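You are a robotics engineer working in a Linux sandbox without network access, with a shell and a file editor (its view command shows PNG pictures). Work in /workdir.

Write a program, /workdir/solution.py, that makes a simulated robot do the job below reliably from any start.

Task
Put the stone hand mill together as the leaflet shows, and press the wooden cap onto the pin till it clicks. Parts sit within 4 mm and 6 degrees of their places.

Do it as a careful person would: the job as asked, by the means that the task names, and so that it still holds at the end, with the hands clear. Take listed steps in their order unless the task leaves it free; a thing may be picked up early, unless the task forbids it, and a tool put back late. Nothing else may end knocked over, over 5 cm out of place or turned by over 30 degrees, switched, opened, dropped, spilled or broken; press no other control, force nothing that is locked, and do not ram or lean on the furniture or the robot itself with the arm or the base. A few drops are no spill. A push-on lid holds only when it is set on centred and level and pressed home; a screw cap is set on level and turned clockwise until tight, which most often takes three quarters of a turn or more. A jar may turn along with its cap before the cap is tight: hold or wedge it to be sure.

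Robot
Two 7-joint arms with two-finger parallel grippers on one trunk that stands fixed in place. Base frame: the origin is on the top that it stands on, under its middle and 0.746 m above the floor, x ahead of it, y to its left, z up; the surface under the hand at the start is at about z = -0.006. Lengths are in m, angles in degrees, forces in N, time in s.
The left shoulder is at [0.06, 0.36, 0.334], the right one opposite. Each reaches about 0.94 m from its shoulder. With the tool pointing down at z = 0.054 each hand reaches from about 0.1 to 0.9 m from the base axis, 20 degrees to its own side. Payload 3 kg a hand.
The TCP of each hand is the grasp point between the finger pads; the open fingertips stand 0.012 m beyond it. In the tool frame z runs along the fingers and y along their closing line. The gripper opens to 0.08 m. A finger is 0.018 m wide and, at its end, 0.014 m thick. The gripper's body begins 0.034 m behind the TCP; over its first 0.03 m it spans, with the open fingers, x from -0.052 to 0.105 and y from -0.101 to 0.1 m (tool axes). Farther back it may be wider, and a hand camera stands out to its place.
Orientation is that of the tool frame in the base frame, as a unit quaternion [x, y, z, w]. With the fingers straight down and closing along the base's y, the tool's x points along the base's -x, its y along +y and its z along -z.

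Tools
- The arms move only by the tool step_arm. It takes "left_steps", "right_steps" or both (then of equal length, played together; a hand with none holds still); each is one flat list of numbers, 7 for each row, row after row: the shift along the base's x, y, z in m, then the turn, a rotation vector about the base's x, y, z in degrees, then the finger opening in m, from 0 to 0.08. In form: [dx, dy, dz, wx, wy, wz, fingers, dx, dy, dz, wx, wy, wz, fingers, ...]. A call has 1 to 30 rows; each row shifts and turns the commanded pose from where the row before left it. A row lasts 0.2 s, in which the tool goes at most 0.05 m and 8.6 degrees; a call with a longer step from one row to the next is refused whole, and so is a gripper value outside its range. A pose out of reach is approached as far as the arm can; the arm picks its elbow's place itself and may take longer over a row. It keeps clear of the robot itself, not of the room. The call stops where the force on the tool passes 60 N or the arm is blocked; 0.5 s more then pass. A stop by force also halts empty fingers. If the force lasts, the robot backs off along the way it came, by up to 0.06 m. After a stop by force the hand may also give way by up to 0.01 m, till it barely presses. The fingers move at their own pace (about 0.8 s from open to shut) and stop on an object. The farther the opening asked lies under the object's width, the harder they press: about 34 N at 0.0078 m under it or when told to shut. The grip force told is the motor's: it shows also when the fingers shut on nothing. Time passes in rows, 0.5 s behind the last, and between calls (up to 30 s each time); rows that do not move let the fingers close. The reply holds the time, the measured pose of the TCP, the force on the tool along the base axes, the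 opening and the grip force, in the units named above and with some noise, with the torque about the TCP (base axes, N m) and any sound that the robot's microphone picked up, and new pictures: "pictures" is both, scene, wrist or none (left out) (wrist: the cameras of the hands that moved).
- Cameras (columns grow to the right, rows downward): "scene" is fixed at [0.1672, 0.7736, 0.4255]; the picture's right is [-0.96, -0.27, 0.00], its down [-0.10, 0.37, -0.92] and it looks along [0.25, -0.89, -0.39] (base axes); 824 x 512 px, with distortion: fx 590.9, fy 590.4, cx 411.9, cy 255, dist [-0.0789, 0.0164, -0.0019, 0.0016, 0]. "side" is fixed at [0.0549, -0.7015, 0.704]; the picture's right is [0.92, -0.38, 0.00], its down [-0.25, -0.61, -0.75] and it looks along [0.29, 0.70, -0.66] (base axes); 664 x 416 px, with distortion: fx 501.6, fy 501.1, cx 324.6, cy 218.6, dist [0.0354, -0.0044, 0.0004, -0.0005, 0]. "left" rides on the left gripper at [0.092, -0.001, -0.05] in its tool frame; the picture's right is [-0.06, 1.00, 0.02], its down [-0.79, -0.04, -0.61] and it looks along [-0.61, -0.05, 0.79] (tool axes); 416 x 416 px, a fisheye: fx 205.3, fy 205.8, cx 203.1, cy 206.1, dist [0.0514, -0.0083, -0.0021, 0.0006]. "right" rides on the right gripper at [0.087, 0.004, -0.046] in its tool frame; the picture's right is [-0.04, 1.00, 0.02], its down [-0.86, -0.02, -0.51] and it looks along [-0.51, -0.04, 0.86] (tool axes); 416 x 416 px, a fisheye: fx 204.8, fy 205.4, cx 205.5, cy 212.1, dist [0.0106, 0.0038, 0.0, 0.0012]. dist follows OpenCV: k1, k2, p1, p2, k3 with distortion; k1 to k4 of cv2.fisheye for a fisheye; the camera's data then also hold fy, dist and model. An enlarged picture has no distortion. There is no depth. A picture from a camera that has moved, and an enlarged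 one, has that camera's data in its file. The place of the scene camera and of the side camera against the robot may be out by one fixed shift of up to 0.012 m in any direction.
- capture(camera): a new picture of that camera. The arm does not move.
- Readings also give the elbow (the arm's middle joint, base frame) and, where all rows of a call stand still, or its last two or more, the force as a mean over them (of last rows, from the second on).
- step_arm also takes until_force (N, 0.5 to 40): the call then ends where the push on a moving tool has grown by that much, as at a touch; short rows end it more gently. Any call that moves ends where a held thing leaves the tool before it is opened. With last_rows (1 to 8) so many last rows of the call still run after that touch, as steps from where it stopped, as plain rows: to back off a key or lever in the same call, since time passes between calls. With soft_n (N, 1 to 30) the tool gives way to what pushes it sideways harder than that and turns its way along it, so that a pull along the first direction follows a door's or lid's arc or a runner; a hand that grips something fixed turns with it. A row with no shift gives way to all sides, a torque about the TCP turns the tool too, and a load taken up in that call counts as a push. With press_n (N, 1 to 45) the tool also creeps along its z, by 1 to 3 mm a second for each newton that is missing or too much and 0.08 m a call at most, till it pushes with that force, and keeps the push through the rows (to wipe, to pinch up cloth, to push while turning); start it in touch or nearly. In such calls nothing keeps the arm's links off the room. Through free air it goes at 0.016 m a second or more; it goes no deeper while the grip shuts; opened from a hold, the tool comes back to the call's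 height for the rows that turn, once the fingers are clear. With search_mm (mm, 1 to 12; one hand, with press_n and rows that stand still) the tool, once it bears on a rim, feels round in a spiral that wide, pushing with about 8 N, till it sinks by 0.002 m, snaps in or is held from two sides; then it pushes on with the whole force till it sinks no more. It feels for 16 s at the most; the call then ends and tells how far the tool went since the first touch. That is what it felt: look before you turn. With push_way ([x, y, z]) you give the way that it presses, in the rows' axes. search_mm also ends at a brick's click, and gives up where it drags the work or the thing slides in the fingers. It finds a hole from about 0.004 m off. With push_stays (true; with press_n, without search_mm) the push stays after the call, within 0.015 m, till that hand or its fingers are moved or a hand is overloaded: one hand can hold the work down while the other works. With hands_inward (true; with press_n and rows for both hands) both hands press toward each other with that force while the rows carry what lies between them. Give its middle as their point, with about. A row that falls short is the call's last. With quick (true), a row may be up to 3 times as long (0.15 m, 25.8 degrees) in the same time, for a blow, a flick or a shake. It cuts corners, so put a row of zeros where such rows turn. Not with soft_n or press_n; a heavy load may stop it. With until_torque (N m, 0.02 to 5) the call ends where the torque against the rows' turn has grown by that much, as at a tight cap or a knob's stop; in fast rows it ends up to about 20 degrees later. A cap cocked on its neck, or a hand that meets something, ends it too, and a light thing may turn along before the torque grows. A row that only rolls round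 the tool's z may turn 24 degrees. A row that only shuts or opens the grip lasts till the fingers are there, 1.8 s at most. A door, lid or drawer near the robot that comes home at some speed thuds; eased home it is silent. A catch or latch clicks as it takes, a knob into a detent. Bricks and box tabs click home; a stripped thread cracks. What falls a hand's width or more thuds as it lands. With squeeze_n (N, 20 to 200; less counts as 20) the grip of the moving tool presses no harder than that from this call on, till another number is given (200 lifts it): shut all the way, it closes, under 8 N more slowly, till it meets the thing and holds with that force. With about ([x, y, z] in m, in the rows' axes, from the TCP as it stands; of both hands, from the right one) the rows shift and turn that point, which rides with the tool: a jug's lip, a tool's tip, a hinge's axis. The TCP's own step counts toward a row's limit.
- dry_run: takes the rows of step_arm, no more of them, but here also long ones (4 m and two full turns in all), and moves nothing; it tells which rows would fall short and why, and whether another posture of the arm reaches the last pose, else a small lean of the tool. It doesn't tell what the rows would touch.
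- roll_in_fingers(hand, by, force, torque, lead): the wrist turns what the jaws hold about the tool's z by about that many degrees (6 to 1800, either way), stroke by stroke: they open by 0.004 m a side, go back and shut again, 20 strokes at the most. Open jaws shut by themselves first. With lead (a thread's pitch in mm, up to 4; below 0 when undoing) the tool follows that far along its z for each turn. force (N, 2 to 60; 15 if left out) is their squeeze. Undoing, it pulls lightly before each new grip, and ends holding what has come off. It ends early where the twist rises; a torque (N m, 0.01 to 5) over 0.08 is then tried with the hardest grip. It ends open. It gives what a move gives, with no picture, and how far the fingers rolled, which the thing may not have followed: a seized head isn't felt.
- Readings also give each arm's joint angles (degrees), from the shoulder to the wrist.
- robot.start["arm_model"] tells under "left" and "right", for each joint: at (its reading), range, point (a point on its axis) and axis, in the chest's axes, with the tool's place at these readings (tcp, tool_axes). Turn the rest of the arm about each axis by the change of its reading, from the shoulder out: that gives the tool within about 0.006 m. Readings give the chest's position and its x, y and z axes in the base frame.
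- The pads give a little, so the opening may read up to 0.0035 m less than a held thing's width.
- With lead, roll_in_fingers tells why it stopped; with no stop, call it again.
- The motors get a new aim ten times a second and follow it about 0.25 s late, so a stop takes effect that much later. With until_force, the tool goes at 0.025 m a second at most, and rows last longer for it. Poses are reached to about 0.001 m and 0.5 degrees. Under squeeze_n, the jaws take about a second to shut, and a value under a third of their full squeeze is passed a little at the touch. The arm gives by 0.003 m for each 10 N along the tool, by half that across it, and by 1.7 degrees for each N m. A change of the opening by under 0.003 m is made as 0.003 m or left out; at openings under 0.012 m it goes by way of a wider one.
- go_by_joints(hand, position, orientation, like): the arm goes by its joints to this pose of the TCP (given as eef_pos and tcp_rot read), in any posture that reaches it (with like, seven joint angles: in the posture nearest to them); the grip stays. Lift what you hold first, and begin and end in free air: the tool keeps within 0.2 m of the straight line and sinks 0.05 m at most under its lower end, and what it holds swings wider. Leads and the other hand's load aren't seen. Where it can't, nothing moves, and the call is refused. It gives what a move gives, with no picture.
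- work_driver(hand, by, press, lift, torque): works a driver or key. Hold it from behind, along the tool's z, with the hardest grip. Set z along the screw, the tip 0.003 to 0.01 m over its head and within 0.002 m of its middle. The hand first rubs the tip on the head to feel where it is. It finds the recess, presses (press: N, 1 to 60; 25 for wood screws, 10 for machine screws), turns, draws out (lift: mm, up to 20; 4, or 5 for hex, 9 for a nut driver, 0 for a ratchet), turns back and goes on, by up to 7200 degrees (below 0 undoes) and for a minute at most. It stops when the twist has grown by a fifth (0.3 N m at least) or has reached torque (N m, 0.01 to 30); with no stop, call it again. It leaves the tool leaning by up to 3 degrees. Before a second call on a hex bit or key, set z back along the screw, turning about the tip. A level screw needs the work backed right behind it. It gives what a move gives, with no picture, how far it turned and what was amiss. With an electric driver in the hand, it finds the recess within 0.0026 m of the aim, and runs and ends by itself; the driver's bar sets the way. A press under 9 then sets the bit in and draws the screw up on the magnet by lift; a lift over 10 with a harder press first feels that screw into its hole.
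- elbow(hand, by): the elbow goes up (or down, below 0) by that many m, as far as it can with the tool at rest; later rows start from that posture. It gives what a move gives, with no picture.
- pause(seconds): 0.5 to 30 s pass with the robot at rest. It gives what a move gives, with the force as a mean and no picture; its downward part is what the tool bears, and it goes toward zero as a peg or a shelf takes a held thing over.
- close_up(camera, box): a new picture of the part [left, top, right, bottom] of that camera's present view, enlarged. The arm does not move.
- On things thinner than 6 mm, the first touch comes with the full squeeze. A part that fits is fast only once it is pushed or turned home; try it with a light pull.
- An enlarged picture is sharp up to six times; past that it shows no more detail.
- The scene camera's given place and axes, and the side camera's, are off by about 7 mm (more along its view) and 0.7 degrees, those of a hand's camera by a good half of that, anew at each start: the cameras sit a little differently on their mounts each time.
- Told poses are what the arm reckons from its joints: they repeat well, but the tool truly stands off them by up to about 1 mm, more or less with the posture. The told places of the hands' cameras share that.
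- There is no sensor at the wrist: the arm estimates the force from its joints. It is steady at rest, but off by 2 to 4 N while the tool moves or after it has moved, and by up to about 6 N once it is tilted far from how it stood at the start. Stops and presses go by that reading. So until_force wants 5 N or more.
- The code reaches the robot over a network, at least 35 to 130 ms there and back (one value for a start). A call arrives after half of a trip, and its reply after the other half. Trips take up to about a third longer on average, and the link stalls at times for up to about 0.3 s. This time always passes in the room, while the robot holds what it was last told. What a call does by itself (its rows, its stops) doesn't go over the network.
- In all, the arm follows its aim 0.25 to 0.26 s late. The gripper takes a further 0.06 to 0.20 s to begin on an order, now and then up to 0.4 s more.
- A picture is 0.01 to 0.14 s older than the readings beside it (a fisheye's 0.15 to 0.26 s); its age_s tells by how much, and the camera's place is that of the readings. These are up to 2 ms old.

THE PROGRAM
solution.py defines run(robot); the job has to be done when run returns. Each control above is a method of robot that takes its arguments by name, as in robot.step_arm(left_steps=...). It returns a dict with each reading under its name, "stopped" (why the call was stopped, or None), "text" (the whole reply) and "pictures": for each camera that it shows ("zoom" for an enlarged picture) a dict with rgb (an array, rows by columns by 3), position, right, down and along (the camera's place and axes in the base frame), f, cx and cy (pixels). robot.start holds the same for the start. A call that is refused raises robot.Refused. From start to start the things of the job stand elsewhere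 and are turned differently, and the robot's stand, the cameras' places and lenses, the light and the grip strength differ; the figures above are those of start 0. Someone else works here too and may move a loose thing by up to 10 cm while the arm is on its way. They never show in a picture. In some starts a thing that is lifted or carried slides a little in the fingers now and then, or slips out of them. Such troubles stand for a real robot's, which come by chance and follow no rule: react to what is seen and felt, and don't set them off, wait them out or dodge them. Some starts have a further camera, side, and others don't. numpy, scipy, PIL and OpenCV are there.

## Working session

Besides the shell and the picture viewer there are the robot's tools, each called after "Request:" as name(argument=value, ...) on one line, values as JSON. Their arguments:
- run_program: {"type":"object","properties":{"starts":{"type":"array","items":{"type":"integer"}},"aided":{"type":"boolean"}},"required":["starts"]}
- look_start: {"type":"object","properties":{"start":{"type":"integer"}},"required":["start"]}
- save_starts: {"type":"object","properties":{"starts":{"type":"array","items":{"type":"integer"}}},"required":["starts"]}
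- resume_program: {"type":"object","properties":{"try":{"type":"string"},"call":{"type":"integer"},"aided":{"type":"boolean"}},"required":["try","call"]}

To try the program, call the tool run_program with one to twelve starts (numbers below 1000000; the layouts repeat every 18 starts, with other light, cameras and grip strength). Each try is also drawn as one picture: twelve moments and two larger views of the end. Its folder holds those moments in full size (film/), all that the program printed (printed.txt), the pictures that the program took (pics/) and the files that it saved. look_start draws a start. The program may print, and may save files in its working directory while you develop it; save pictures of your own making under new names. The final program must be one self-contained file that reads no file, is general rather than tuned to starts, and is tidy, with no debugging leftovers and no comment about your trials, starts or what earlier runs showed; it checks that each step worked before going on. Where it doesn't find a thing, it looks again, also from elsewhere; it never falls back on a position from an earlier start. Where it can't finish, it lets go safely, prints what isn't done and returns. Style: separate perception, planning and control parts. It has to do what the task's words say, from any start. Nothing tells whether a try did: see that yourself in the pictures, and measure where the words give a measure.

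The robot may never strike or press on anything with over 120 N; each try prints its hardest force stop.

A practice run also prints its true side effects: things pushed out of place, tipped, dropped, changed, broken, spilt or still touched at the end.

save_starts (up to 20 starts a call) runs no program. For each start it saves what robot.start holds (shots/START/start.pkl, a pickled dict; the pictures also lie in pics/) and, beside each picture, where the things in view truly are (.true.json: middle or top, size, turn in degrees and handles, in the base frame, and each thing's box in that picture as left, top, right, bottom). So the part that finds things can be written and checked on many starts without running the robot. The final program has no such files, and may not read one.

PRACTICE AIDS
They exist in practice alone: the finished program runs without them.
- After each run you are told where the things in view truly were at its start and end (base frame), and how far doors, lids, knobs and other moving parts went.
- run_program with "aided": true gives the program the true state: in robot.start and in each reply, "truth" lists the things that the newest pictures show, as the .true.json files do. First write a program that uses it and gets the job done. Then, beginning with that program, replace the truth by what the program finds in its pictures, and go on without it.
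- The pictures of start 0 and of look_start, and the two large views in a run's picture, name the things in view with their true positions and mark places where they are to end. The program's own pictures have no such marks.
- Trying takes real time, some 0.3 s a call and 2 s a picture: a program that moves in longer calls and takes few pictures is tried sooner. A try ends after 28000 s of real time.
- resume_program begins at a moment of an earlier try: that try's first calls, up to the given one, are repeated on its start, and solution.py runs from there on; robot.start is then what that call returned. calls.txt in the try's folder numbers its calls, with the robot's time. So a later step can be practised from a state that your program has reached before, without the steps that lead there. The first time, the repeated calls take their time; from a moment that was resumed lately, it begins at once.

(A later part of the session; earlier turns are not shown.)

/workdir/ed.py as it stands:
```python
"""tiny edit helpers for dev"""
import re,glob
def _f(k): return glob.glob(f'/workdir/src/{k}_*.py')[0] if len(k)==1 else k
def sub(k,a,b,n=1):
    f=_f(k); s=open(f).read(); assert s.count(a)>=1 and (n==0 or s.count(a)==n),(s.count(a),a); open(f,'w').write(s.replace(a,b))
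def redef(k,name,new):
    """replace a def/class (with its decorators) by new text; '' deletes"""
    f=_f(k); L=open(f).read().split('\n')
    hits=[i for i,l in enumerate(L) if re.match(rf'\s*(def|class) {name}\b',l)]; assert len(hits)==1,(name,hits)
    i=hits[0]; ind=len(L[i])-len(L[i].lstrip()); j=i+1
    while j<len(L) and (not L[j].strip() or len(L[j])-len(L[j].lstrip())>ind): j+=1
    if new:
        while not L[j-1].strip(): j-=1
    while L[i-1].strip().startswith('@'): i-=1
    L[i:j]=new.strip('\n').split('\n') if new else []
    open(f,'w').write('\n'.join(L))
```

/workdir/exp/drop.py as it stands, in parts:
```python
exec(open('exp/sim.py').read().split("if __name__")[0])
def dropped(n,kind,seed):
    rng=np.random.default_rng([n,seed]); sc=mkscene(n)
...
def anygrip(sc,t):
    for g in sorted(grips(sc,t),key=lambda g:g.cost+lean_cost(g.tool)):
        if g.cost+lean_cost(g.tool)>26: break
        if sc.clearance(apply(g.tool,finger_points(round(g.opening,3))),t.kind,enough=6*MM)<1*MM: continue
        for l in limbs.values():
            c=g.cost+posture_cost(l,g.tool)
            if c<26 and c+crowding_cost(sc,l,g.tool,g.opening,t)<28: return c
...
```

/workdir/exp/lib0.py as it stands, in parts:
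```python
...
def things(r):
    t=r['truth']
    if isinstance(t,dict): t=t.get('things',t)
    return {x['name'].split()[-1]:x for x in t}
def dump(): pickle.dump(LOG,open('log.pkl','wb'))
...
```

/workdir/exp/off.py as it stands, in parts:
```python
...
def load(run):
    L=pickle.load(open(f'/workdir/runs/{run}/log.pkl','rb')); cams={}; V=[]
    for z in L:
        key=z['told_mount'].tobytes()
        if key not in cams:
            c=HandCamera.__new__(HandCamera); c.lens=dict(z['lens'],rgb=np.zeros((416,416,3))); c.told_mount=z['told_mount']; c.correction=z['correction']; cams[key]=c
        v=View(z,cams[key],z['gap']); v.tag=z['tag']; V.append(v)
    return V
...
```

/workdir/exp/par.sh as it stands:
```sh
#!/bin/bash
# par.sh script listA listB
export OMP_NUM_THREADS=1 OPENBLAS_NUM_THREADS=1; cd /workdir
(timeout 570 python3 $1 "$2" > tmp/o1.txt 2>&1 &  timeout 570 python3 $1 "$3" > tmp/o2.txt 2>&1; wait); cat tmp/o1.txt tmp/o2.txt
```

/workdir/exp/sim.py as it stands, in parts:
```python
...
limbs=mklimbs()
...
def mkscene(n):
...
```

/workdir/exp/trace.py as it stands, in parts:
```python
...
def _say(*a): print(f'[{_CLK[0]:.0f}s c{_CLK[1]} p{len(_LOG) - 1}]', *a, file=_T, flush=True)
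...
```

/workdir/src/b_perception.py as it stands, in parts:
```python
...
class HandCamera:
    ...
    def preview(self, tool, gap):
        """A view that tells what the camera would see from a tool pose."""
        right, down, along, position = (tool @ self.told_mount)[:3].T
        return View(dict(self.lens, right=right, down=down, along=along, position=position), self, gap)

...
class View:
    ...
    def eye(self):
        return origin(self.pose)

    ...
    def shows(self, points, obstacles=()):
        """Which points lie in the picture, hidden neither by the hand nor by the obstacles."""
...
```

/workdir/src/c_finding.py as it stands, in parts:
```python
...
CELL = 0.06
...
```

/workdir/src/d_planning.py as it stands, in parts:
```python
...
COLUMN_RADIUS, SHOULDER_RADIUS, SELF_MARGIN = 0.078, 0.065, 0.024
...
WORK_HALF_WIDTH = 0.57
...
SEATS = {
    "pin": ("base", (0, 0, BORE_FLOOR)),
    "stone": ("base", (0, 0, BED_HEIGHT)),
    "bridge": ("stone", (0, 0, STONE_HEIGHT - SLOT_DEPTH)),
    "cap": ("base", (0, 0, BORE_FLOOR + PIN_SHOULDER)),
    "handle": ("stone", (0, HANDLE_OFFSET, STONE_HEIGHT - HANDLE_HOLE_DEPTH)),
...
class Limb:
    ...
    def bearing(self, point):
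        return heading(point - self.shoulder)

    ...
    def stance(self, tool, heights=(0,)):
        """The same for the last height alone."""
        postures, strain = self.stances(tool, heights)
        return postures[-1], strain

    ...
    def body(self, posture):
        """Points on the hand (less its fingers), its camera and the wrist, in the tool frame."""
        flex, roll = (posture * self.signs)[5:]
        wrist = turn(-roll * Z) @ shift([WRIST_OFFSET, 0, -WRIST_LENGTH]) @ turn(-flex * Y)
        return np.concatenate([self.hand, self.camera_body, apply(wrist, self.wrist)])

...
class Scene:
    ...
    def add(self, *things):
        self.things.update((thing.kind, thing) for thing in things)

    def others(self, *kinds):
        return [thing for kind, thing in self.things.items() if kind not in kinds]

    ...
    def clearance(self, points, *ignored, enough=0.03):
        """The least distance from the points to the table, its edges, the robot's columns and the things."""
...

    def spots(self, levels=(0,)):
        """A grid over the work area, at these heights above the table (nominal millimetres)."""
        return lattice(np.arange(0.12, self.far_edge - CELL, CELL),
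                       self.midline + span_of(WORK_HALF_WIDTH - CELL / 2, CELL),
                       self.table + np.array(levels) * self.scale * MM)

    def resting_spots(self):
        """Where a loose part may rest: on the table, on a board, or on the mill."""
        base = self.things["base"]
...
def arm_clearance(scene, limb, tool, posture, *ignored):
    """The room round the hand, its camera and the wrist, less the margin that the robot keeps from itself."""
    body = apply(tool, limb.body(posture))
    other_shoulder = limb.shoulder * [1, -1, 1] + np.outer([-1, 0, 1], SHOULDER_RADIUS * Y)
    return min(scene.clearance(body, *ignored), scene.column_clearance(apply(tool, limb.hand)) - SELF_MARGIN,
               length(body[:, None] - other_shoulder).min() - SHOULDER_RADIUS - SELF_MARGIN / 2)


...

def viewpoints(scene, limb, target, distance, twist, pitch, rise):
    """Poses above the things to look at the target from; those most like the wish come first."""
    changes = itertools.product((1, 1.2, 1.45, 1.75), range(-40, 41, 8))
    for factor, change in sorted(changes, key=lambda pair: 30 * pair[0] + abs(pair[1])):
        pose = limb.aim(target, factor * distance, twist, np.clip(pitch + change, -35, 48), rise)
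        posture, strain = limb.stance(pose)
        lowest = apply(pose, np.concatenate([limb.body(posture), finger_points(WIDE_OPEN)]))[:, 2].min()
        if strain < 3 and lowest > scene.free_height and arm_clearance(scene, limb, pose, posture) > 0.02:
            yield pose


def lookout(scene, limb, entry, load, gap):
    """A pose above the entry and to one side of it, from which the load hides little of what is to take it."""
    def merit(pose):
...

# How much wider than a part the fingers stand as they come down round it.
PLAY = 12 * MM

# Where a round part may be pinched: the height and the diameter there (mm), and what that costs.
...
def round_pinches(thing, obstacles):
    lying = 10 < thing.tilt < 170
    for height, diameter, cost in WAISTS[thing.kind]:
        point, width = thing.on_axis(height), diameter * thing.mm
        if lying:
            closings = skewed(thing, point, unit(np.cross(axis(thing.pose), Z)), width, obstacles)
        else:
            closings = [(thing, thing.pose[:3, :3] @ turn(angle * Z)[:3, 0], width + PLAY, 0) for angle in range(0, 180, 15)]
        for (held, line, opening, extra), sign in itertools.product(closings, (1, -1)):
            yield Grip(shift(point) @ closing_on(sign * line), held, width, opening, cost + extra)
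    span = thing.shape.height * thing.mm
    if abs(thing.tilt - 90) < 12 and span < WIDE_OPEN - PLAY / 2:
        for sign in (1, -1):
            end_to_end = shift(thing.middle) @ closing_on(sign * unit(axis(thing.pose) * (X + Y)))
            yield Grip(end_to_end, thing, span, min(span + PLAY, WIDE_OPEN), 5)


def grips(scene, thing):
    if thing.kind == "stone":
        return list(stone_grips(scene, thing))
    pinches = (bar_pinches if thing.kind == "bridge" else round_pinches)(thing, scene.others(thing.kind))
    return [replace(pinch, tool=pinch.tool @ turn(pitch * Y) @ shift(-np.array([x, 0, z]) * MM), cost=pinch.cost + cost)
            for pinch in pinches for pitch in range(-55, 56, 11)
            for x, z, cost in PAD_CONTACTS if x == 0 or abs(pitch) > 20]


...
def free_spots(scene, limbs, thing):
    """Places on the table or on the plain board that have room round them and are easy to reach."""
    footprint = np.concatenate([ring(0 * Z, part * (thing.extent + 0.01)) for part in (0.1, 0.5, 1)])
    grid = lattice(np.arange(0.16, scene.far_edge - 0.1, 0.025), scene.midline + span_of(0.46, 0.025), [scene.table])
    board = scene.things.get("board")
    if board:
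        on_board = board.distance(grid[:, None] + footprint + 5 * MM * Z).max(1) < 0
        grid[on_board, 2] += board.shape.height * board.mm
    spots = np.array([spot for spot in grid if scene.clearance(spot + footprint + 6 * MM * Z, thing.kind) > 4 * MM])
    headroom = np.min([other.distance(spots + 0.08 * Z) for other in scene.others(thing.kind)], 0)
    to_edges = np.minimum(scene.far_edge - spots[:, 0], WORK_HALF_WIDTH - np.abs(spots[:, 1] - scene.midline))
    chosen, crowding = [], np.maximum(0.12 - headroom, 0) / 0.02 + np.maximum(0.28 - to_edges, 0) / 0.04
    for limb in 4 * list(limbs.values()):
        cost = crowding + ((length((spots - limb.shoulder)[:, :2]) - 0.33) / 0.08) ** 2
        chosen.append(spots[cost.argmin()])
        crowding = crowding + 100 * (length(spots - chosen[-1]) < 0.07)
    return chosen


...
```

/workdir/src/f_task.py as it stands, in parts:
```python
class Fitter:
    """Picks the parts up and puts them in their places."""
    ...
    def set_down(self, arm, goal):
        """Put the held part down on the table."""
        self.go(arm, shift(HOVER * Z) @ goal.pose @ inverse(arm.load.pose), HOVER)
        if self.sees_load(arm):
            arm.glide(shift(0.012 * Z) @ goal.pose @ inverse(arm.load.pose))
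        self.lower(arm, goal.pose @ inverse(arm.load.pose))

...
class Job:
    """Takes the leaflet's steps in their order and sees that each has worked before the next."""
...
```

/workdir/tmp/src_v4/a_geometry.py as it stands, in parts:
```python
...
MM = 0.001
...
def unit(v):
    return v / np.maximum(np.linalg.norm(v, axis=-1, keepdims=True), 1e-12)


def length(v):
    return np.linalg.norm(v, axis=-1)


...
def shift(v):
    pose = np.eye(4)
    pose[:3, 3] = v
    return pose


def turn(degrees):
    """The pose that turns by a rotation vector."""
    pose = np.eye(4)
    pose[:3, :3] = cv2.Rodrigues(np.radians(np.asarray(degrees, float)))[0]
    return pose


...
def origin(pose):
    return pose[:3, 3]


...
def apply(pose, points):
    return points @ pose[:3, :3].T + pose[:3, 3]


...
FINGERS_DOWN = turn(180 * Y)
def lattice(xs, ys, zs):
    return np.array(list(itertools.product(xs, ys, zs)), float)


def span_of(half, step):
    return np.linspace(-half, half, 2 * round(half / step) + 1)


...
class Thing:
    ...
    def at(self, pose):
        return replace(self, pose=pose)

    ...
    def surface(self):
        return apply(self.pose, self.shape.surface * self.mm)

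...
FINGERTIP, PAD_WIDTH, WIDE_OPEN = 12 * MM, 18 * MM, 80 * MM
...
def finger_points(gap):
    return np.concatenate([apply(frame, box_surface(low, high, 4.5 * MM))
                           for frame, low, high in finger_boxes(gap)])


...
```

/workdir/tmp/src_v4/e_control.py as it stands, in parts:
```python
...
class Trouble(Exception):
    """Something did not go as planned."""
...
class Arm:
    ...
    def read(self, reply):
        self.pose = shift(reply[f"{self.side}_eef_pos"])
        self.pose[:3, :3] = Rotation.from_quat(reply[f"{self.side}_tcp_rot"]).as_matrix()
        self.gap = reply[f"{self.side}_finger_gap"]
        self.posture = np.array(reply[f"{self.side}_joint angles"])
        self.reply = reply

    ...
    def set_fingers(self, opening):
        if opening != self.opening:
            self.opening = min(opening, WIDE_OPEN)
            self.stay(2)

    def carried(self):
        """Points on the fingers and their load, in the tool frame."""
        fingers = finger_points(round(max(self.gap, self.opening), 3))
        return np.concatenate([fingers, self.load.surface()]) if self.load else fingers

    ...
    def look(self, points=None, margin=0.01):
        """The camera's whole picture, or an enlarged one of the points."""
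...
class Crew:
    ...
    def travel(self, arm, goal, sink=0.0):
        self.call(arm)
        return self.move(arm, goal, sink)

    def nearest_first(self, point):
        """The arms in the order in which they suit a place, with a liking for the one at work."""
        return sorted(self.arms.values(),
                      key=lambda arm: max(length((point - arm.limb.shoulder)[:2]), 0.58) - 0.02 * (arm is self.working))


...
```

View /workdir/tmp/m.png

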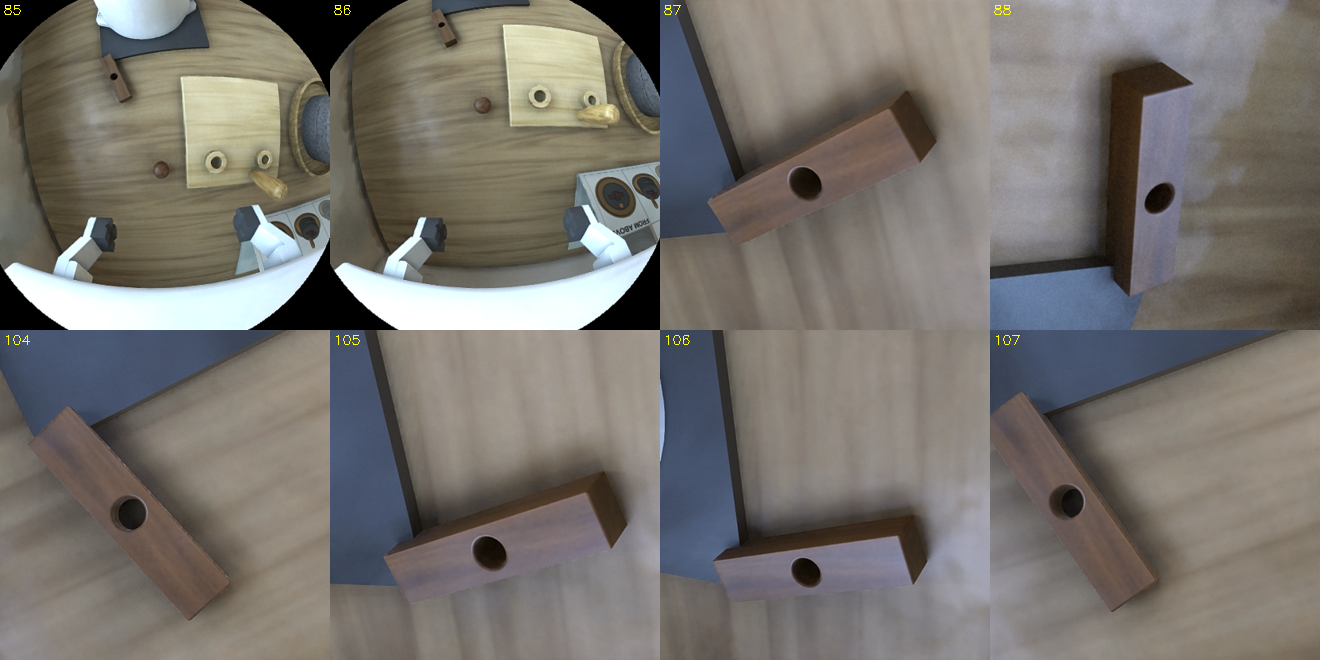

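```bash
cd /workdir && sed -n 1,60p exp/sim.py && cat > exp/cover.py <<'EOF'
exec(open('exp/drop.py').read().split("if __name__")[0].replace('''.split("if __name__")[0])''','XX')) if 0 else None
exec(open('exp/drop.py').read().split("\nif __name__")[0])
mode=sys.argv[1]
sc=mkscene(9); t0=dict(sc.things)
for k in [*SEATS,'board','rack']: sc.things.pop(k,None)
xs=np.arange(0.56,-0.07,-0.03); ys=np.arange(0.0,-0.58,-0.03)
def survey(l):
    base,mirror=origin(sc.things['base'].pose),np.sign(l.shoulder[1]); V=[]
    for x,y in SURVEY:
        for p in viewpoints(sc,l,np.array([base[0]+x,sc.midline+mirror*y,base[2]]),0.28,0,20,0.25): V.append(l.camera.preview(p,0.08)); break
    return V
if 'SURVEY' not in globals(): SURVEY=[(-0.05, 0.05), (0.06, 0.05), (0.06, 0.2), (-0.05, 0.2), (-0.05, 0.35), (0.06, 0.35)]
if mode=='v':
    V=survey(limbs['right'])
    for x in xs:
        a=b=c=''
        for y in ys:
            p=np.array([x,y,sc.table+0.01])
            if sc.clearance(p[None])<0.005: a+='#';b+='#';c+='#'; continue
            a+=str(sum(v.shows(p[None],sc.others())[0] for v in V))
            n=[sum(any(True for _ in viewpoints(sc,l,p,0.17,tw,0,0.08)) for tw in (75,0,-75)) for l in (limbs['right'],limbs['left'])]
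            b+=str(n[0]); c+=str(n[1])
        print(f'{x:5.2f}',a,b,c,flush=True)
else:
    for x in xs:
        out=[]
        for kind,poses in (('cap',[np.eye(4)]),('bridge',[turn(a*Z) for a in (0,45,90,135)])):
            a=''
            for y in ys:
                p=np.array([x,y,sc.table]); T=[t for t in (t0[kind].at(R).set_down(p) for R in poses) if sc.clearance(t.surface()+0.002*Z)>0]
                if not T: a+='#'; continue
                if 0.28<x<0.42 and -0.42<y<-0.2: a+='.'; continue
                bad=sum(anygrip(sc,t) is None for t in T); a+=str(bad) if bad else '.'
            out.append(a)
        print(f'{x:5.2f}',*out,flush=True)
EOF
sed -i 1d exp/cover.py; time exp/par.sh exp/cover.py v g
```

```text
exec(open('exp/off.py').read())
model,chest,_=pickle.load(open('runs/019_start11/q.pkl','rb'))
S0=pickle.load(open('shots/0/start.pkl','rb'))
def mklimbs():
    L={}
    for s in ('right','left'):
        cam=HandCamera(S0['pictures'][s],shift(S0[s+'_eef_pos'])@FINGERS_DOWN)
        L[s]=Limb(np.add(chest,model[s]['point'][0]),model[s],cam)
    return L
limbs=mklimbs()
def at_mid(kind,R,s,c): t=Thing(kind,R,s); return t.moved(shift(np.array(c)-t.middle))
def mkscene(n):
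    T={k.split()[-1] if 'board' not in k else k.split()[0]:v for k,v in {**truth((n+18)%36),**truth(n)}.items()}
    b=T['base']; s=b['size'][0]/0.21; sc=Scene([l.shoulder for l in limbs.values()],b['centre'][1]); sc.table=tz=b['foot_top_z'][0]; sc.scale=s
    foot=lambda v:np.array([*v['centre'][:2],tz]); yaw=lambda v,d=0:turn((v['yaw']+d)*Z)
    sc.add(Thing('base',shift(foot(b)),s),Thing('leaflet',shift(foot(T['leaflet']))@yaw(T['leaflet'],90)@shift(-0.0965*X)))
    if 'beech' in T: sc.add(Thing('rack',shift(foot(T['beech']))@yaw(T['beech']),s))
    if 'square' in T: sc.add(Thing('board',shift(foot(T['square']))@yaw(T['square']),T['square']['size'][0]/0.18))
    for k,name in (('stone','millstone'),('pin','pin'),('cap','cap'),('handle','handle'),('bridge','bridge')):
        v=T[name]; t=v['tilt']; opts=[yaw(v)]
        if t>3: opts=[yaw(v)@turn(sg*t*(X if k=='bridge' and t>16 else Y)) for sg in (1,-1)]
        c=[at_mid(k,R,s,v['centre']) for R in opts]
        c=min(c,key=lambda x:-min(o.distance(x.surface()).min() for o in sc.others()))
        c=c.moved(shift(max(tz-c.surface()[:,2].min(),0)*Z)); sc.add(c)
    return sc
def descend(limb,q,tool,h):
    """min-norm IK down from h above tool"""
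    for z in np.linspace(h,0,6): q=limb.settle(shift(z*Z)@tool,q,False)
    return q
def swivel(limb,q):
    q=q*limb.signs; return np.degrees(np.arcsin((turn(q[0]*Z)@turn(q[1]*Y)@turn(q[2]*Z))[2,1]))
def play(sc,verbose=True):
    out=[]; ok=True
    for kind in SEATS:
        [x.barred.clear() for x in limbs.values()]; txt=kind[:3]; t0=time.time()
        for step in range(9):
            thing=sc.things[kind]; p=next_move(sc,limbs,thing)
            if p is None: txt+=' NONE'; ok=False; break
            l=limbs[p.side]; q=l.settle(shift([0.44,np.clip(l.shoulder[1],sc.midline-0.42,sc.midline+0.42),0.58])@FINGERS_DOWN,np.array([0,-28,0,110,0,98,0.]),True)
            end=p.end; f=finger_points(round(p.grip.opening,3))
            a=crossing(sc,l,q,p.grip.tool,f)
            if a is None: l.barred.append(p.grip.tool); txt+=' x1'; continue
            q=descend(l,a[-1],p.grip.tool,l.tool(a[-1])[2,3]-p.grip.tool[2,3]); del sc.things[kind]
            b=crossing(sc,l,q,end,np.concatenate([f,to_local(p.grip.tool,thing.surface())])); sc.add(thing)
            if b is None: l.barred.append(end); txt+=' x2'; continue
            q2=descend(l,b[-1],end,l.tool(b[-1])[2,3]-end[2,3])
            txt+=f" {p.side[0]}{p.cost:.0f}"
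            la,lb=angle_between(axis(p.grip.tool),-Z),angle_between(axis(end),-Z)
            if la+lb>1: txt+=f"({la:.0f}>{lb:.0f})"
            for x in (q,q2):
                if abs(swivel(l,x))>10 or abs(x[4])>100 or x[3]>170 or not -200<x[6]<110 or x[5]<-28: txt+=f"[sw{swivel(l,x):.0f} q{x[2]:.0f},{x[3]:.0f},{x[4]:.0f},{x[5]:.0f},{x[6]:.0f}]"
            sc.add(p.goal)
            if p.final: break
        if p and p.final: sc.add(p.goal.moved(shift(-STROKES[kind].short*thing.mm*Z)))
        else: sc.add(thing.at(sc.seat(kind))); ok=False
        out.append(txt+(f" {time.time()-t0:.0f}s" if time.time()-t0>4 else ''))
    return ok,' | '.join(out)
if __name__=='__main__' and len(sys.argv)>1:
    for n in eval(sys.argv[1]): print(n,play(mkscene(n))[1],flush=True)
 0.56 ########56665554432# ########33333332211# ########22222222110#
 0.53 ########66666554332# ########33333332211# ########33322222120#
 0.50 5666655#66666554332# 3333333#33333332211# 3333333#33333333321#
 0.47 6666665566666654334# 3333333333333332111# 3333333333333333332#
 0.44 5666666666666644444# 3333333333333332111# 3333333333333333332#
 0.41 ###6666666666644444# ###3333333333332111# ###3333333333333222#
 0.38 ####666666666644444# ####333333333333110# ####333333333332222#
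 0.35 ####666666666644444# ####333333333332110# ####333333333222222#
 0.32 ####466666666544444# ####333333333321100# ####333333332222111#
 0.29 ####666666666444444# ####333333333321100# ####333333322211111#
 0.26 ####666666665444443# ####333333333321000# ####333332222111100#
 0.23 ###6666666655444433# ###3333333333321000# ###3333322222111000#
 0.20 3456666665554444332# 3333333333333210000# 3333322222221111000#
 0.17 5555666655544443332# 3333333333333200000# 3323222222211110000#
 0.14 455556655543#333322# 333333333333#200000# 222222222211#100000#
 0.11 4455554453#####3221# 1111233333#####0000# 2222121111#####0000#
 0.08 #335444432#####1111# #111111122#####0000# #111111111#####0000#
 0.05 ###2333322#####1111# ###1111111#####0000# ###1001111#####0000#
 0.02 ###2223322#####1111# ###0000000#####0000# ###0001111#####0000#
-0.01 ###22211210###01100# ###00000123###00000# ###10010000###00000#
-0.04 ###2211100000000000# ###0000123333200000# ###1111111110000000#
-0.07 ##00000000000000000# ##11111333333210000# ##11111111111111000#
 0.56 ########1..........# ########1........11#
 0.53 ########..........1# ########.........11#
 0.50 ########..........1# ########.........11#
 0.47 ..................1# 11111............11#
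 0.44 ..................1# 112..............11#
 0.41 ###...............1# ###1.............11#
 0.38 ####..............1# ####.............11#
 0.35 #####.............1# #####............11#
 0.32 #####............11# #####............21#
 0.29 #####............11# #####............11#
 0.26 ####..............1# ####.............11#
 0.23 ###..............11# ###1.............21#
real	9m30.020s
user	9m51.071s
sys	0m0.124s
```

```bash
cd /workdir && python3 - <<'EOF'
exec(open('ed.py').read())
redef('d','aim','''
    def aim(self, target, distance, twist, pitch, line):
        """The tool pose whose camera has the target at this distance along a line of sight of its own."""
        pose = turn(self.bearing(target) * Z) @ turn(pitch * Y) @ turn(twist * Z) @ FINGERS_DOWN
        return shift(target - apply(pose @ self.camera.mount, unit(line) * distance)) @ pose
''')
redef('d','viewpoints','''
def viewpoints(scene, limb, target, distance, twist, pitch, rise):
    """Poses above the things to look at the target from; those most like the wish come first.

    rise tells how far above the picture's middle the target is to appear."""
    changes = lattice((1, 1.2, 1.45, 1.75), range(-40, 41, 8), (0, 0.35, -0.35, 0.7, -0.7))
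    for factor, change, aside in sorted(changes, key=lambda change: np.abs(change) @ (30, 1, 50)):
        pose = limb.aim(target, factor * distance, twist, np.clip(pitch + change, -35, 48), Z + aside * X - rise * Y)
        posture, strain = limb.stance(pose)
        lowest = apply(pose, np.concatenate([limb.body(posture), finger_points(WIDE_OPEN)]))[:, 2].min()
        if strain < 3 and lowest > scene.free_height and arm_clearance(scene, limb, pose, posture) > 0.02:
            yield pose
''')
sub('exp/cover.py','''else:
    for x in xs:''','''else:
    for x in xs[12:20]:''')
EOF
export OMP_NUM_THREADS=1 OPENBLAS_NUM_THREADS=1; (python3 exp/cover.py g > tmp/cover_g.txt 2>&1 &) ; time timeout 550 python3 exp/cover.py v
```

```text
 0.56 ########56665554432# ########33333333333# ########33333332110#
 0.53 ########66666554332# ########33333333333# ########33333333320#
 0.50 5666655#66666554332# 3333333#33333333333# 3333333#33333333321#
 0.47 6666665566666654334# 3333333333333333333# 3333333333333333332#
 0.44 5666666666666644444# 3333333333333333332# 3333333333333333332#
 0.41 ###6666666666644444# ###3333333333333332# ###3333333333333332#
 0.38 ####666666666644444# ####333333333333332# ####333333333333333#
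 0.35 ####666666666644444# ####333333333333322# ####333333333333333#
 0.32 ####466666666544444# ####333333333333221# ####333333333333322#
 0.29 ####666666666444444# ####333333333333211# ####333333333332222#
 0.26 ####666666665444443# ####333333333333211# ####333333333332221#
 0.23 ###6666666655444433# ###3333333333332111# ###3333333333222111#
 0.20 3456666665554444332# 3333333333333322111# 3333333333322222110#
 0.17 5555666655544443332# 3333333333333221000# 3333333333322221110#
 0.14 455556655543#333322# 333333333333#211000# 333333333222#211110#
 0.11 4455554453#####3221# 3333333333#####0000# 3333333222#####0000#
 0.08 #335444432#####1111# #333333322#####0000# #323222222#####0000#
 0.05 ###2333322#####1111# ###2222222#####0000# ###2222222#####0000#
 0.02 ###2223322#####1111# ###1111111#####0000# ###2222222#####0000#
-0.01 ###22211210###01100# ###11111223###10000# ###33332211###00000#
-0.04 ###2211100000000000# ###1112233333211000# ###2222222222221111#
-0.07 ##00000000000000000# ##22233333333221110# ##22222222222222221#
real	1m13.765s
user	1m12.329s
sys	0m0.105s
```

```bash
cd /workdir && python3 - <<'EOF'
exec(open('ed.py').read())
redef('e','close_views','''
    def close_views(self, subjects, margin):
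        """For each subject, given as points: its enlarged pictures from two sides or more."""
        target, sides = (subjects[0].min(0) + subjects[0].max(0)) / 2, []
        for arm, twists in itertools.product(self.crew.nearest_first(target), [(75, 0, -75), (125, 38, -38, -125)]):
            way = -1 if (arm.posture * arm.limb.signs)[6] > 0 else 1
            sides += [[arm.look(points, margin) for points in subjects] for twist in twists
                      if self.aim(arm, target, 0.17, way * twist, 0, 0.08)]
            if len(sides) >= 2:
                return list(zip(*sides))
        return [() for _ in subjects]
''')
EOF
sleep 500; cat tmp/cover_g.txt
```

```text
 0.20 ##..............111# ##1...........11141#
 0.17 ................111# ............1111241#
 0.14 ..........1###11111# ..........1###11341#
 0.11 .........1#####1111# .........1#####2441#
```

```bash
cd /workdir && for s in 62 75 80 81; do echo == $s;  awk '/> grasp .* stone/{f=1} /> advance bridge/{exit} f{print}' runs/034_start$s/trace.txt | grep -v " J \|gap 80\|gap 79\|refine base\|refine pin\|> sees\|> review\|gap 6[0-9]\.\|gap 5[789]\.\|> advance\|> sight" | cut -d']' -f2- | cut -c1-130 | tail -42 | grep -A30 "find_held" | tail -24; done
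```

```text
== 62
   find_held stone([355.6 -17.8 129.1] y44 t0.3 q0.73) 0.4s
     r  ask [ -8.6  -7.2 -11.9] err [-0.4  0.2 -0.8] z 121.7 F [  0.8   2.5 -14.9] gap 52.8  
     r {'until_force': 18} ask [  0.2  -0.1 -47.4] err [-0.4  0.  -0.2] z 74.5 F [ -0.1   3.3 -13.4] gap 52.8  
 > release right
     r  ask [-0.7  0.7  0. ] err [ 0.1  0.2 -0.1] z 74.6 F [0.2 3.5 0.2] gap 56.2  
     r  ask [ 0.  0. 12.] err [-0.1  0.2 -0.5] z 86.1 F [-0.6  2.5 -1.2] gap 55.9  
     r  ask [ 0.   0.  27.7] err [-0.2  0.  -0.3] z 113.8 F [-1.6  0.4 -2.1] gap 55.9  
   refine stone([346.5 -22.6  69. ] y44 t4.6 q0.74) 2.5s
   choose Plan(right cost 0.1 grip 0.0 lean 5>0 final -> stone([354.3 -32.7  69.8] y44 t0.0 q0.74)) 0.1s
 > grasp right stone([346.5 -22.6  69. ] y44 t4.6 q0.74)
     r  ask [0. 0. 0.] err [-0.  -0.1  0.1] z 178.4 F [ 0.7  0.3 -1.8] gap 56.7  
     r  ask [ -0.2  -0.  -14.1] err [-0.3  0.4  0. ] z 118.1 F [2.2 0.4 0.1] gap 56.7  
   track stone([345.9 -22.6  68.9] y44 t4.6 q0.70) 0.3s
     r  ask [-0.5 -0.2 -0.1] err [ 0.2 -0.1  0.2] z 118.2 F [ 1.5  1.4 -0.9] gap 56.7  
     r {'until_force': 8} ask [ -0.1   0.1 -35. ] err [0.  0.3 0.1] z 83.1 F [ 1.1  0.8 -1.3] gap 56.7  
   track stone([346.1 -22.5  68.6] y44 t4.6 q0.69) 0.3s
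     r  ask [0. 0. 0.] err [-0.5 -0.  -0.2] z 82.9 F [1.3 1.  0.8] gap 51.2  
 > centre_stone right stone([354.3 -32.7  63.4] y44 t0.0 q0.74)
     r {'until_force': 25} ask [  8.2 -10.6  -1.4] err [0.6 0.5 1. ] z 82.6 F [-1.2  3.2  1.1] gap 51.2  
 > release right
     r  ask [-0.7  0.7  0. ] err [ 0.3 -0.6 -0.5] z 81.5 F [0.1 1.  1. ] gap 55.1  
     r  ask [ 0.  0. 12.] err [ 0.3 -0.3 -0.1] z 93.7 F [ 0.6  3.  -1.9] gap 55.1  
     r  ask [ 0.  0. 20.] err [ 0.5 -0.3 -0.2] z 113.6 F [-0.8  1.3 -2.8] gap 55.1  
   refine stone([354.3 -33.5  64. ] y43 t0.1 q0.74) 2.4s
== 75
   find_held stone([238.1  20.3 122.2] y-136 t0.1 q0.67) 1.6s
     r  ask [ -0.    1.  -12.3] err [ 0.7 -0.2  0.6] z 112.7 F [ 0.1  0.2 -8.5] gap 46.2  
     r {'until_force': 18} ask [ -0.3   0.1 -42.7] err [ 0.1 -0.3 -0.2] z 69.4 F [ 1.4  1.  -7.7] gap 46.2  
 > release right
     r  ask [-0.8  0.6  0. ] err [ 0.1  0.2 -0.9] z 68.6 F [ 0.6  1.3 -0.7] gap 49.2  
     r  ask [ 0.  0. 12.] err [ 0.2 -0.2 -0.6] z 80.6 F [ 0.4  2.  -0.5] gap 49.2  
     r  ask [ 0.   0.  25.6] err [ 0.3 -0.3 -0.3] z 106.3 F [-0.2 -0.4  1.5] gap 49.2  
   refine stone([237.6  21.2  66.6] y-136 t4.7 q0.78) 2.5s
   choose Plan(right cost 0.3 grip 0.0 lean 5>0 final -> stone([247.   14.5  67.3] y-136 t0.0 q0.78)) 0.1s
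 > grasp right stone([237.6  21.2  66.6] y-136 t4.7 q0.78)
     r  ask [0. 0. 0.] err [ 0.2  0.2 -0.1] z 170.3 F [1.1 0.4 0.1] gap 51.0  
     r  ask [ -0.2  -0.3 -24.9] err [ 0.4  0.3 -0.3] z 113.1 F [-0.1  2.3 -0.1] gap 51.0  
   track stone([237.7  21.8  66.6] y-136 t4.7 q0.71) 0.3s
     r  ask [0.  0.5 0.1] err [ 0.2 -0.3 -0.2] z 113.2 F [-0.1  2.3 -0.2] gap 51.0  
     r {'until_force': 8} ask [ -0.1   0.1 -32.8] err [ 0.3 -0.  -0.7] z 79.8 F [0.2 0.3 0. ] gap 51.0  
   track stone([237.9  21.9  66.5] y-136 t4.7 q0.70) 0.3s
     r  ask [0. 0. 0.] err [-0.1 -0.1 -0.4] z 79.9 F [0.3 1.6 0.3] gap 45.9  
 > centre_stone right stone([247.   14.5  61.6] y-136 t0.0 q0.78)
     r {'until_force': 25} ask [ 9.3 -7.9 -1.5] err [0.3 0.7 0.3] z 78.9 F [-0.8  2.7  2. ] gap 45.9  
 > release right
     r  ask [-0.7  0.7  0. ] err [ 0.9 -0.2 -0.3] z 78.4 F [2.8 0.2 1.7] gap 50.0  
     r  ask [ 0.  0. 12.] err [-0.3  0.1 -0.2] z 90.4 F [ 1.1  1.4 -0.2] gap 49.9  
     r  ask [ 0.  0. 20.] err [-0.2 -0.3 -0.6] z 109.9 F [0.2 0.3 0.8] gap 49.9  
   refine stone([247.2  14.   62.3] y-135 t0.2 q0.76) 2.5s
== 80
     r  ask [-12.3  -1.9 -12. ] err [-0.4  0.3  0.3] z 123.1 F [  1.5   1.4 -12.4] gap 51.8  
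     r {'until_force': 18} ask [  0.1  -0.1 -46.5] err [0.1 0.7 1.2] z 77.7 F [  1.2  -0.4 -12. ] gap 51.8  
     r {'until_force': 18} ask [-0.  -0.2 -2. ] err [-0.3  0.8  1. ] z 75.9 F [  0.6   1.3 -12.5] gap 51.8  
 > release right
     r  ask [-0.7  0.7  0. ] err [0.5 0.  0.8] z 76.1 F [0.3 2.9 1. ] gap 55.8  
     r  ask [ 0.  0. 12.] err [-0.1  0.1  0.2] z 87.8 F [-1.2  2.4 -1. ] gap 55.8  
     r  ask [ 0.   0.  25.8] err [ 0.7 -0.1  0.1] z 113.5 F [ 0.7 -0.1 -1. ] gap 55.8  
   refine stone([346.4 -24.9  69.3] y46 t4.6 q0.78) 2.4s
   choose Plan(right cost 0.2 grip 0.0 lean 5>0 final -> stone([355.2 -34.4  70.3] y46 t0.0 q0.78)) 0.1s
 > grasp right stone([346.4 -24.9  69.3] y46 t4.6 q0.78)
     r  ask [0. 0. 0.] err [ 0.  -0.1 -0.2] z 169.5 F [ 1.  -0.6  1.2] gap 56.9  
     r  ask [  0.1  -0.1 -13.7] err [-0.2  0.2  0.4] z 118.9 F [-0.1  0.8  2.1] gap 56.9  
   track stone([346.4 -25.7  69.4] y46 t4.6 q0.75) 0.3s
     r  ask [ 0.1 -0.9 -0. ] err [-0.3  0.1  0.4] z 119.0 F [0.8 1.9 1.6] gap 56.9  
     r {'until_force': 8} ask [  0.1  -0.  -35.3] err [ 0.2 -0.1  0.5] z 84.0 F [ 1.9 -0.7  1.2] gap 56.9  
   track stone([346.4 -25.6  69.4] y46 t4.6 q0.75) 0.3s
     r  ask [0. 0. 0.] err [-0.4  0.4  0.3] z 84.0 F [0.3 0.8 1.3] gap 51.1  
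 > centre_stone right stone([355.2 -34.4  63.8] y46 t0.0 q0.78)
     r {'until_force': 25} ask [ 9.  -8.8 -1.4] err [ 0.1 -0.1  0.2] z 82.6 F [-3.9  1.5  1.2] gap 51.1  
 > release right
     r  ask [-0.7  0.7  0. ] err [ 0.3 -0.6 -0.2] z 82.3 F [2.2 0.  0.6] gap 54.0  
     r  ask [ 0.  0. 12.] err [ 0.1 -0.6  0.2] z 94.6 F [0.8 0.6 0.1] gap 54.0  
     r  ask [ 0.  0. 20.] err [ 0.1 -0.2  0.1] z 114.6 F [ 1.1 -0.1  1.4] gap 54.0  
   refine stone([354.9 -34.3  64.3] y45 t0.1 q0.78) 2.4s
== 81
 > insert right stone([318.5  -3.2  65.1] y45 t0.0 q0.80)
     r  ask [-0.2 -0.4 81.6] err [0.  0.6 1. ] z 137.9 F [ -0.6   0.1 -14.2] gap 51.1  
     r  ask [ 0.1 -0.3 -2.7] err [0.  0.5 0.2] z 133.8 F [ -1.9   0.8 -14.4] gap 51.1  
   track base([319.4  -2.6  24.1] y-0 t0.0 q0.62) 0.5s
   find_held stone([323.3   4.9 125.5] y46 t0.4 q0.72) 0.3s
     r  ask [-10.8   0.7  -5.8] err [-0.1 -0.3 -0.2] z 127.7 F [ -1.4   0.3 -14.4] gap 51.1  
     r {'until_force': 18} ask [  0.    0.1 -47.9] err [0.3 0.3 0. ] z 79.9 F [ -2.3  -1.2 -14.6] gap 51.1  
 > release right
     r  ask [-0.7  0.7  0. ] err [0.3 0.3 0. ] z 79.9 F [-1.6  0.7 -0.2] gap 55.4  
     r  ask [ 0.  0. 12.] err [-0.4 -0.1 -0.2] z 91.7 F [-1.3  0.1 -0.6] gap 55.2  
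     r  ask [ 0.   0.  20.3] err [ 0.  -0.6 -0.1] z 112.0 F [-0.8  1.6 -0.4] gap 55.0  
   refine stone([310.8   5.9  69.5] y45 t4.7 q0.78) 2.5s
   choose Plan(right cost 0.2 grip 0.0 lean 5>0 final -> stone([318.5  -3.1  71.5] y45 t0.0 q0.78)) 0.1s
 > grasp right stone([310.8   5.9  69.5] y45 t4.7 q0.78)
   track stone([311.5   7.   69.6] y45 t4.7 q0.79) 0.3s
   track stone([311.4   7.   69.7] y45 t4.7 q0.77) 0.3s
     r  ask [0. 0. 0.] err [-0.4 -0.2  0.7] z 84.8 F [-4.3  1.7 -1.3] gap 51.3  
 > centre_stone right stone([318.5  -3.1  65. ] y45 t0.0 q0.78)
     r {'until_force': 25} ask [  7.2 -10.7  -0.1] err [ 0.5  0.5 -0.5] z 83.7 F [-2.  -1.1 -4. ] gap 51.1  
 > release right
     r  ask [-0.7  0.7  0. ] err [0.1 0.3 0.6] z 84.6 F [-0.8 -0.7 -0.2] gap 54.1  
     r  ask [ 0.  0. 12.] err [-0.1 -0.3  0.9] z 97.1 F [-0.7 -0.7 -1.4] gap 54.1  
     r  ask [ 0.  0. 20.] err [ 0.2 -0.1 -0.2] z 116.3 F [-1.1  0.5 -1.8] gap 54.1  
   refine stone([318.3  -2.6  64.7] y46 t0.2 q0.78) 2.4s
```

```bash
cd /workdir && for s in 62 80; do echo == $s; grep -B11 -A1 "stone slipped" runs/034_start$s/trace.txt | cut -c1-210; grep -A30 "stone slipped" runs/034_start$s/trace.txt | grep "identify stone" | cut -c1-120; done; cat tmp/cover_g.txt
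```

```text
== 62
[333s c206 p52]     r {'until_force': 8} ask [  0.1   0.1 -38.2] err [-0.   0.2 -0.2] z 20.3 F [-1.   0.1  1.3] gap 64.0  
[333s c208 p53]   track stone([299.  205.3  18. ] y104 t0.1 q0.78) 0.3s
[337s c209 p53]     r  ask [0. 0. 0.] err [-0.2  0.2 -0. ] z 20.4 F [-3.7 -0.4  1.7] gap 51.2  
[337s c209 p53] > lift right
[338s c210 p53]     r  ask [0. 0. 8.] err [ 0.4 -0.8 -4.2] z 24.2 F [ -0.9   0.7 -13.2] gap 51.2  
[339s c211 p53]     r  ask [-0.4  0.8  4.2] err [-0.7  1.   0.4] z 28.8 F [ -0.4   0.2 -14.8] gap 52.0  
[341s c212 p53]     r  ask [ 0.  0. 22.] err [-0.5  0.2  3.4] z 54.0 F [ -1.6   1.3 -13.2] gap 52.5  
[342s c213 p53]     r  ask [ 0.5 -0.2 -3.4] err [0.3 0.4 0.5] z 51.1 F [  1.5  -0.4 -13.9] gap 52.5  
[342s c213 p53] > sees_load right
[342s c215 p54]   find_held stone([299.3 205.7  42.8] y104 t4.1 q0.79) 0.3s
[342s c215 p54] > insert right stone([354.3 -32.6  63.4] y60 t0.0 q0.81)
[342s c216 p54] !! the stone slipped out of the fingers
[345s c216 p54]     r  ask [-0.5  0.7 95.5] err [ 0.5  0.4 -8.6] z 137.7 F [ 0.2  0.4 -1.2] gap 10.4  stopped in row 5 (right hand): the held thing left the tool
[395s c249 p63]   identify stone([300.7 210.1  18.6] y98 t0.0 q0.82) 4.3s
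== 80
[321s c204 p52]     r  ask [ 1.  -0.9  0.1] err [ 0.1 -0.1  0.2] z 59.2 F [0.7 1.3 0.1] gap 65.2  
[327s c205 p52]     r {'until_force': 8} ask [ -0.    0.  -38.4] err [0.2 0.1 0.3] z 21.0 F [0.6 1.7 1.4] gap 65.2  
[327s c207 p53]   track stone([301.7 204.3  18.7] y103 t0.1 q0.77) 0.3s
[330s c208 p53]     r  ask [0. 0. 0.] err [ 0.1 -0.9  0. ] z 20.8 F [1.6 1.5 1.9] gap 51.1  
[330s c208 p53] > lift right
[331s c209 p53]     r  ask [0. 0. 8.] err [-0.3 -0.7 -4.5] z 24.3 F [  1.2  -0.6 -12.4] gap 51.1  
[333s c210 p53]     r  ask [0.3 0.7 4.5] err [-0.3  0.7  4.5] z 33.3 F [ -0.7  -0.1 -12.2] gap 51.1  
[334s c211 p53]     r  ask [ 0.  0. 22.] err [-0.3 -0.5 -0.2] z 55.1 F [ -1.2  -0.7 -13.9] gap 51.1  
[334s c211 p53] > sees_load right
[334s c213 p54]   find_held stone([302.2 203.2  54.1] y102 t1.0 q0.76) 0.3s
[334s c213 p54] > insert right stone([355.1 -34.5  63.9] y30 t0.0 q0.75)
[334s c214 p54] !! the stone slipped out of the fingers
[337s c214 p54]     r  ask [-1.  -0.1 79.7] err [  1.1   0.2 -19.4] z 115.6 F [ 1.8  0.5 -0.1] gap 0.0  stopped in row 5 (right hand): the held thing left the tool
[390s c250 p63]   identify stone([288.9 203.7  18.7] y101 t0.1 q0.76) 4.3s
 0.20 ##..............111# ##1...........11141#
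 0.17 ................111# ............1111241#
 0.14 ..........1###11111# ..........1###11341#
 0.11 .........1#####1111# .........1#####2441#
```

```bash
cd /workdir && cat tmp/cover_g.txt; pkill -f cover.py; python3 - <<'EOF'
exec(open('ed.py').read())
sub('d','''# How much wider than a part the fingers stand as they come down round it.
PLAY = 12 * MM
''','''# How much wider than a part the fingers stand as they come down round it: as a rule, and in a tight spot.
PLAY, TIGHT_PLAY = 12 * MM, 5 * MM
''')
sub('d','''    pinches = (bar_pinches if thing.kind == "bridge" else round_pinches)(thing, scene.others(thing.kind))
''','''    pinches = list((bar_pinches if thing.kind == "bridge" else round_pinches)(thing, scene.others(thing.kind)))
    pinches += [replace(pinch, opening=pinch.opening - PLAY + TIGHT_PLAY, cost=pinch.cost + 4) for pinch in pinches]
''')
sub('d','''            for pinch in pinches for pitch in range(-55, 56, 11)
''','''            for pinch in pinches if pinch.opening <= WIDE_OPEN for pitch in range(-55, 56, 11)
''')
sub('d','''    if abs(thing.tilt - 90) < 12 and span < WIDE_OPEN - PLAY / 2:''','''    if abs(thing.tilt - 90) < 12:''')
sub('d','min(span + PLAY, WIDE_OPEN), 5)','span + PLAY, 5)')
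redef('d','spots','''
    def spots(self, levels=(0,)):
        """A grid over the work area, at these heights above the table (nominal millimetres)."""
        grid = lattice(np.arange(CELL, self.far_edge - CELL, CELL),
                       self.midline + span_of(WORK_HALF_WIDTH - CELL / 2, CELL),
                       self.table + np.array(levels) * self.scale * MM)
        return grid[length(grid[:, None, :2] - self.columns).min(1) > COLUMN_RADIUS]
''')
sub('d','grid = lattice(np.arange(0.16, scene.far_edge','grid = lattice(np.arange(0.19, scene.far_edge')
EOF
cat > exp/dropper.py <<'EOF'


# ---- dev: let parts fall near the mill ----
_go = Fitter.go; _DONE = set()
def _dropgo(self, arm, goal, sink):
    k = arm.load and arm.load.kind
    if k in DROPS and k not in _DONE and any(f.name == 'insert' for f in _tb.extract_stack()):
        _DONE.add(k); rng = np.random.default_rng(int(abs(goal[0, 3]) * 1e7))
        for _ in range(20):
            off = apply(turn(rng.uniform(0, 360) * Z), X) * rng.uniform(*DROPS[k])
            low = apply(goal, arm.carried())[:, 2].min()
            if self.crew.travel(arm, shift(off + (self.scene.free_height - low) * Z) @ goal): break
        _say('DROP', k, off * 1e3); print('DROP', k, round(length(off) * 1e3))
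        arm.load = None; arm.set_fingers(0.08); raise Trouble('dropped')
    _go(self, arm, goal, sink)
Fitter.go = _dropgo
_ds = Job.do_step; _LAST = []
def _step(self, kind):
    try: _ds(self, kind)
    except Trouble as t:
        _LAST.append(str(t))
        if len(_LAST) >= 2 and _LAST[-1] == _LAST[-2] and ('no way' in str(t) or 'not to be' in str(t)):
            _pickle.dump(({k: (t.pose, t.scale) for k, t in self.scene.things.items()}, self.scene.table, self.scene.scale, self.scene.midline), open('scene.pkl', 'wb'))
            raise RuntimeError('gave up')
        raise
Job.do_step = _step
EOF
echo "DROPS = dict.fromkeys(['pin', 'bridge', 'cap', 'handle'], (0, 0.12))" > tmp/drops.py
time exp/par.sh exp/mock.py "range(9)" "[*range(9,18),24]" | cut -c1-200 | sed 's/([0-9:.,]*)//g'
```

```text
 0.20 ##..............111# ##1...........11141#
 0.17 ................111# ............1111241#
 0.14 ..........1###11111# ..........1###11341#
 0.11 .........1#####1111# .........1#####2441#
 0.08 ##.......1#####1111# ##....1111#####1341#
0 pL sR sR bR cR hL | The mill is assembled. | [] 107p 296c 11s
1 pL sR sR bR cL hL | The mill is assembled. | [] 107p 296c 24s
2 pL sR sR bL cL hL | The mill is assembled. | ['r edge@raise_hands', 'r edge@find_base/park'] 107p 301c 11s
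3 pL sR sR bL bL cR hR | The mill is assembled. | [] 114p 333c 17s
4 pR sR sR bR cL hL | The mill is assembled. | [] 107p 296c 18s
5 pL sR sR bR bL bL bR cL hR | The mill is assembled. | ['r edge@raise_hands', 'r edge@find_base'] 128p 402c 33s
6 pL sR sR bR bR cL hR | The mill is assembled. | [] 114p 326c 24s
7 pL sR sR bL bL bR cL hL | The mill is assembled. | ['r edge@raise_hands', 'r edge@find_base/park'] 121p 368c 28s
8 pR sR sR bR cR hL | The mill is assembled. | [] 107p 296c 18s
9 pL sR sR bL bL cR hR | The mill is assembled. | [] 114p 327c 18s
10 pR sL sL bR cR hL hL | The mill is assembled. | [] 114p 331c 21s
11 pR sR sR bR cL hR | The mill is assembled. | [] 107p 292c 18s
12 pR sR sR bR cR hR | The mill is assembled. | [] 107p 290c 9s
13 pL sR sR bL cL hL | The mill is assembled. | [] 107p 297c 15s
14 pL sR sR bL cL hR | The mill is assembled. | [] 107p 302c 11s
15 pL sR sR bL cL hL | The mill is assembled. | [] 107p 297c 12s
16 pR sR sR bL cR hL | The mill is assembled. | [] 107p 295c 11s
17 pR sL sL bR bL cR hL | The mill is assembled. | [] 114p 348c 23s
24 pL sR sR bR bR bL bR cL hR | The mill is assembled. | [] 128p 394c 46s
real	3m5.190s
user	6m3.802s
sys	0m2.005s
```

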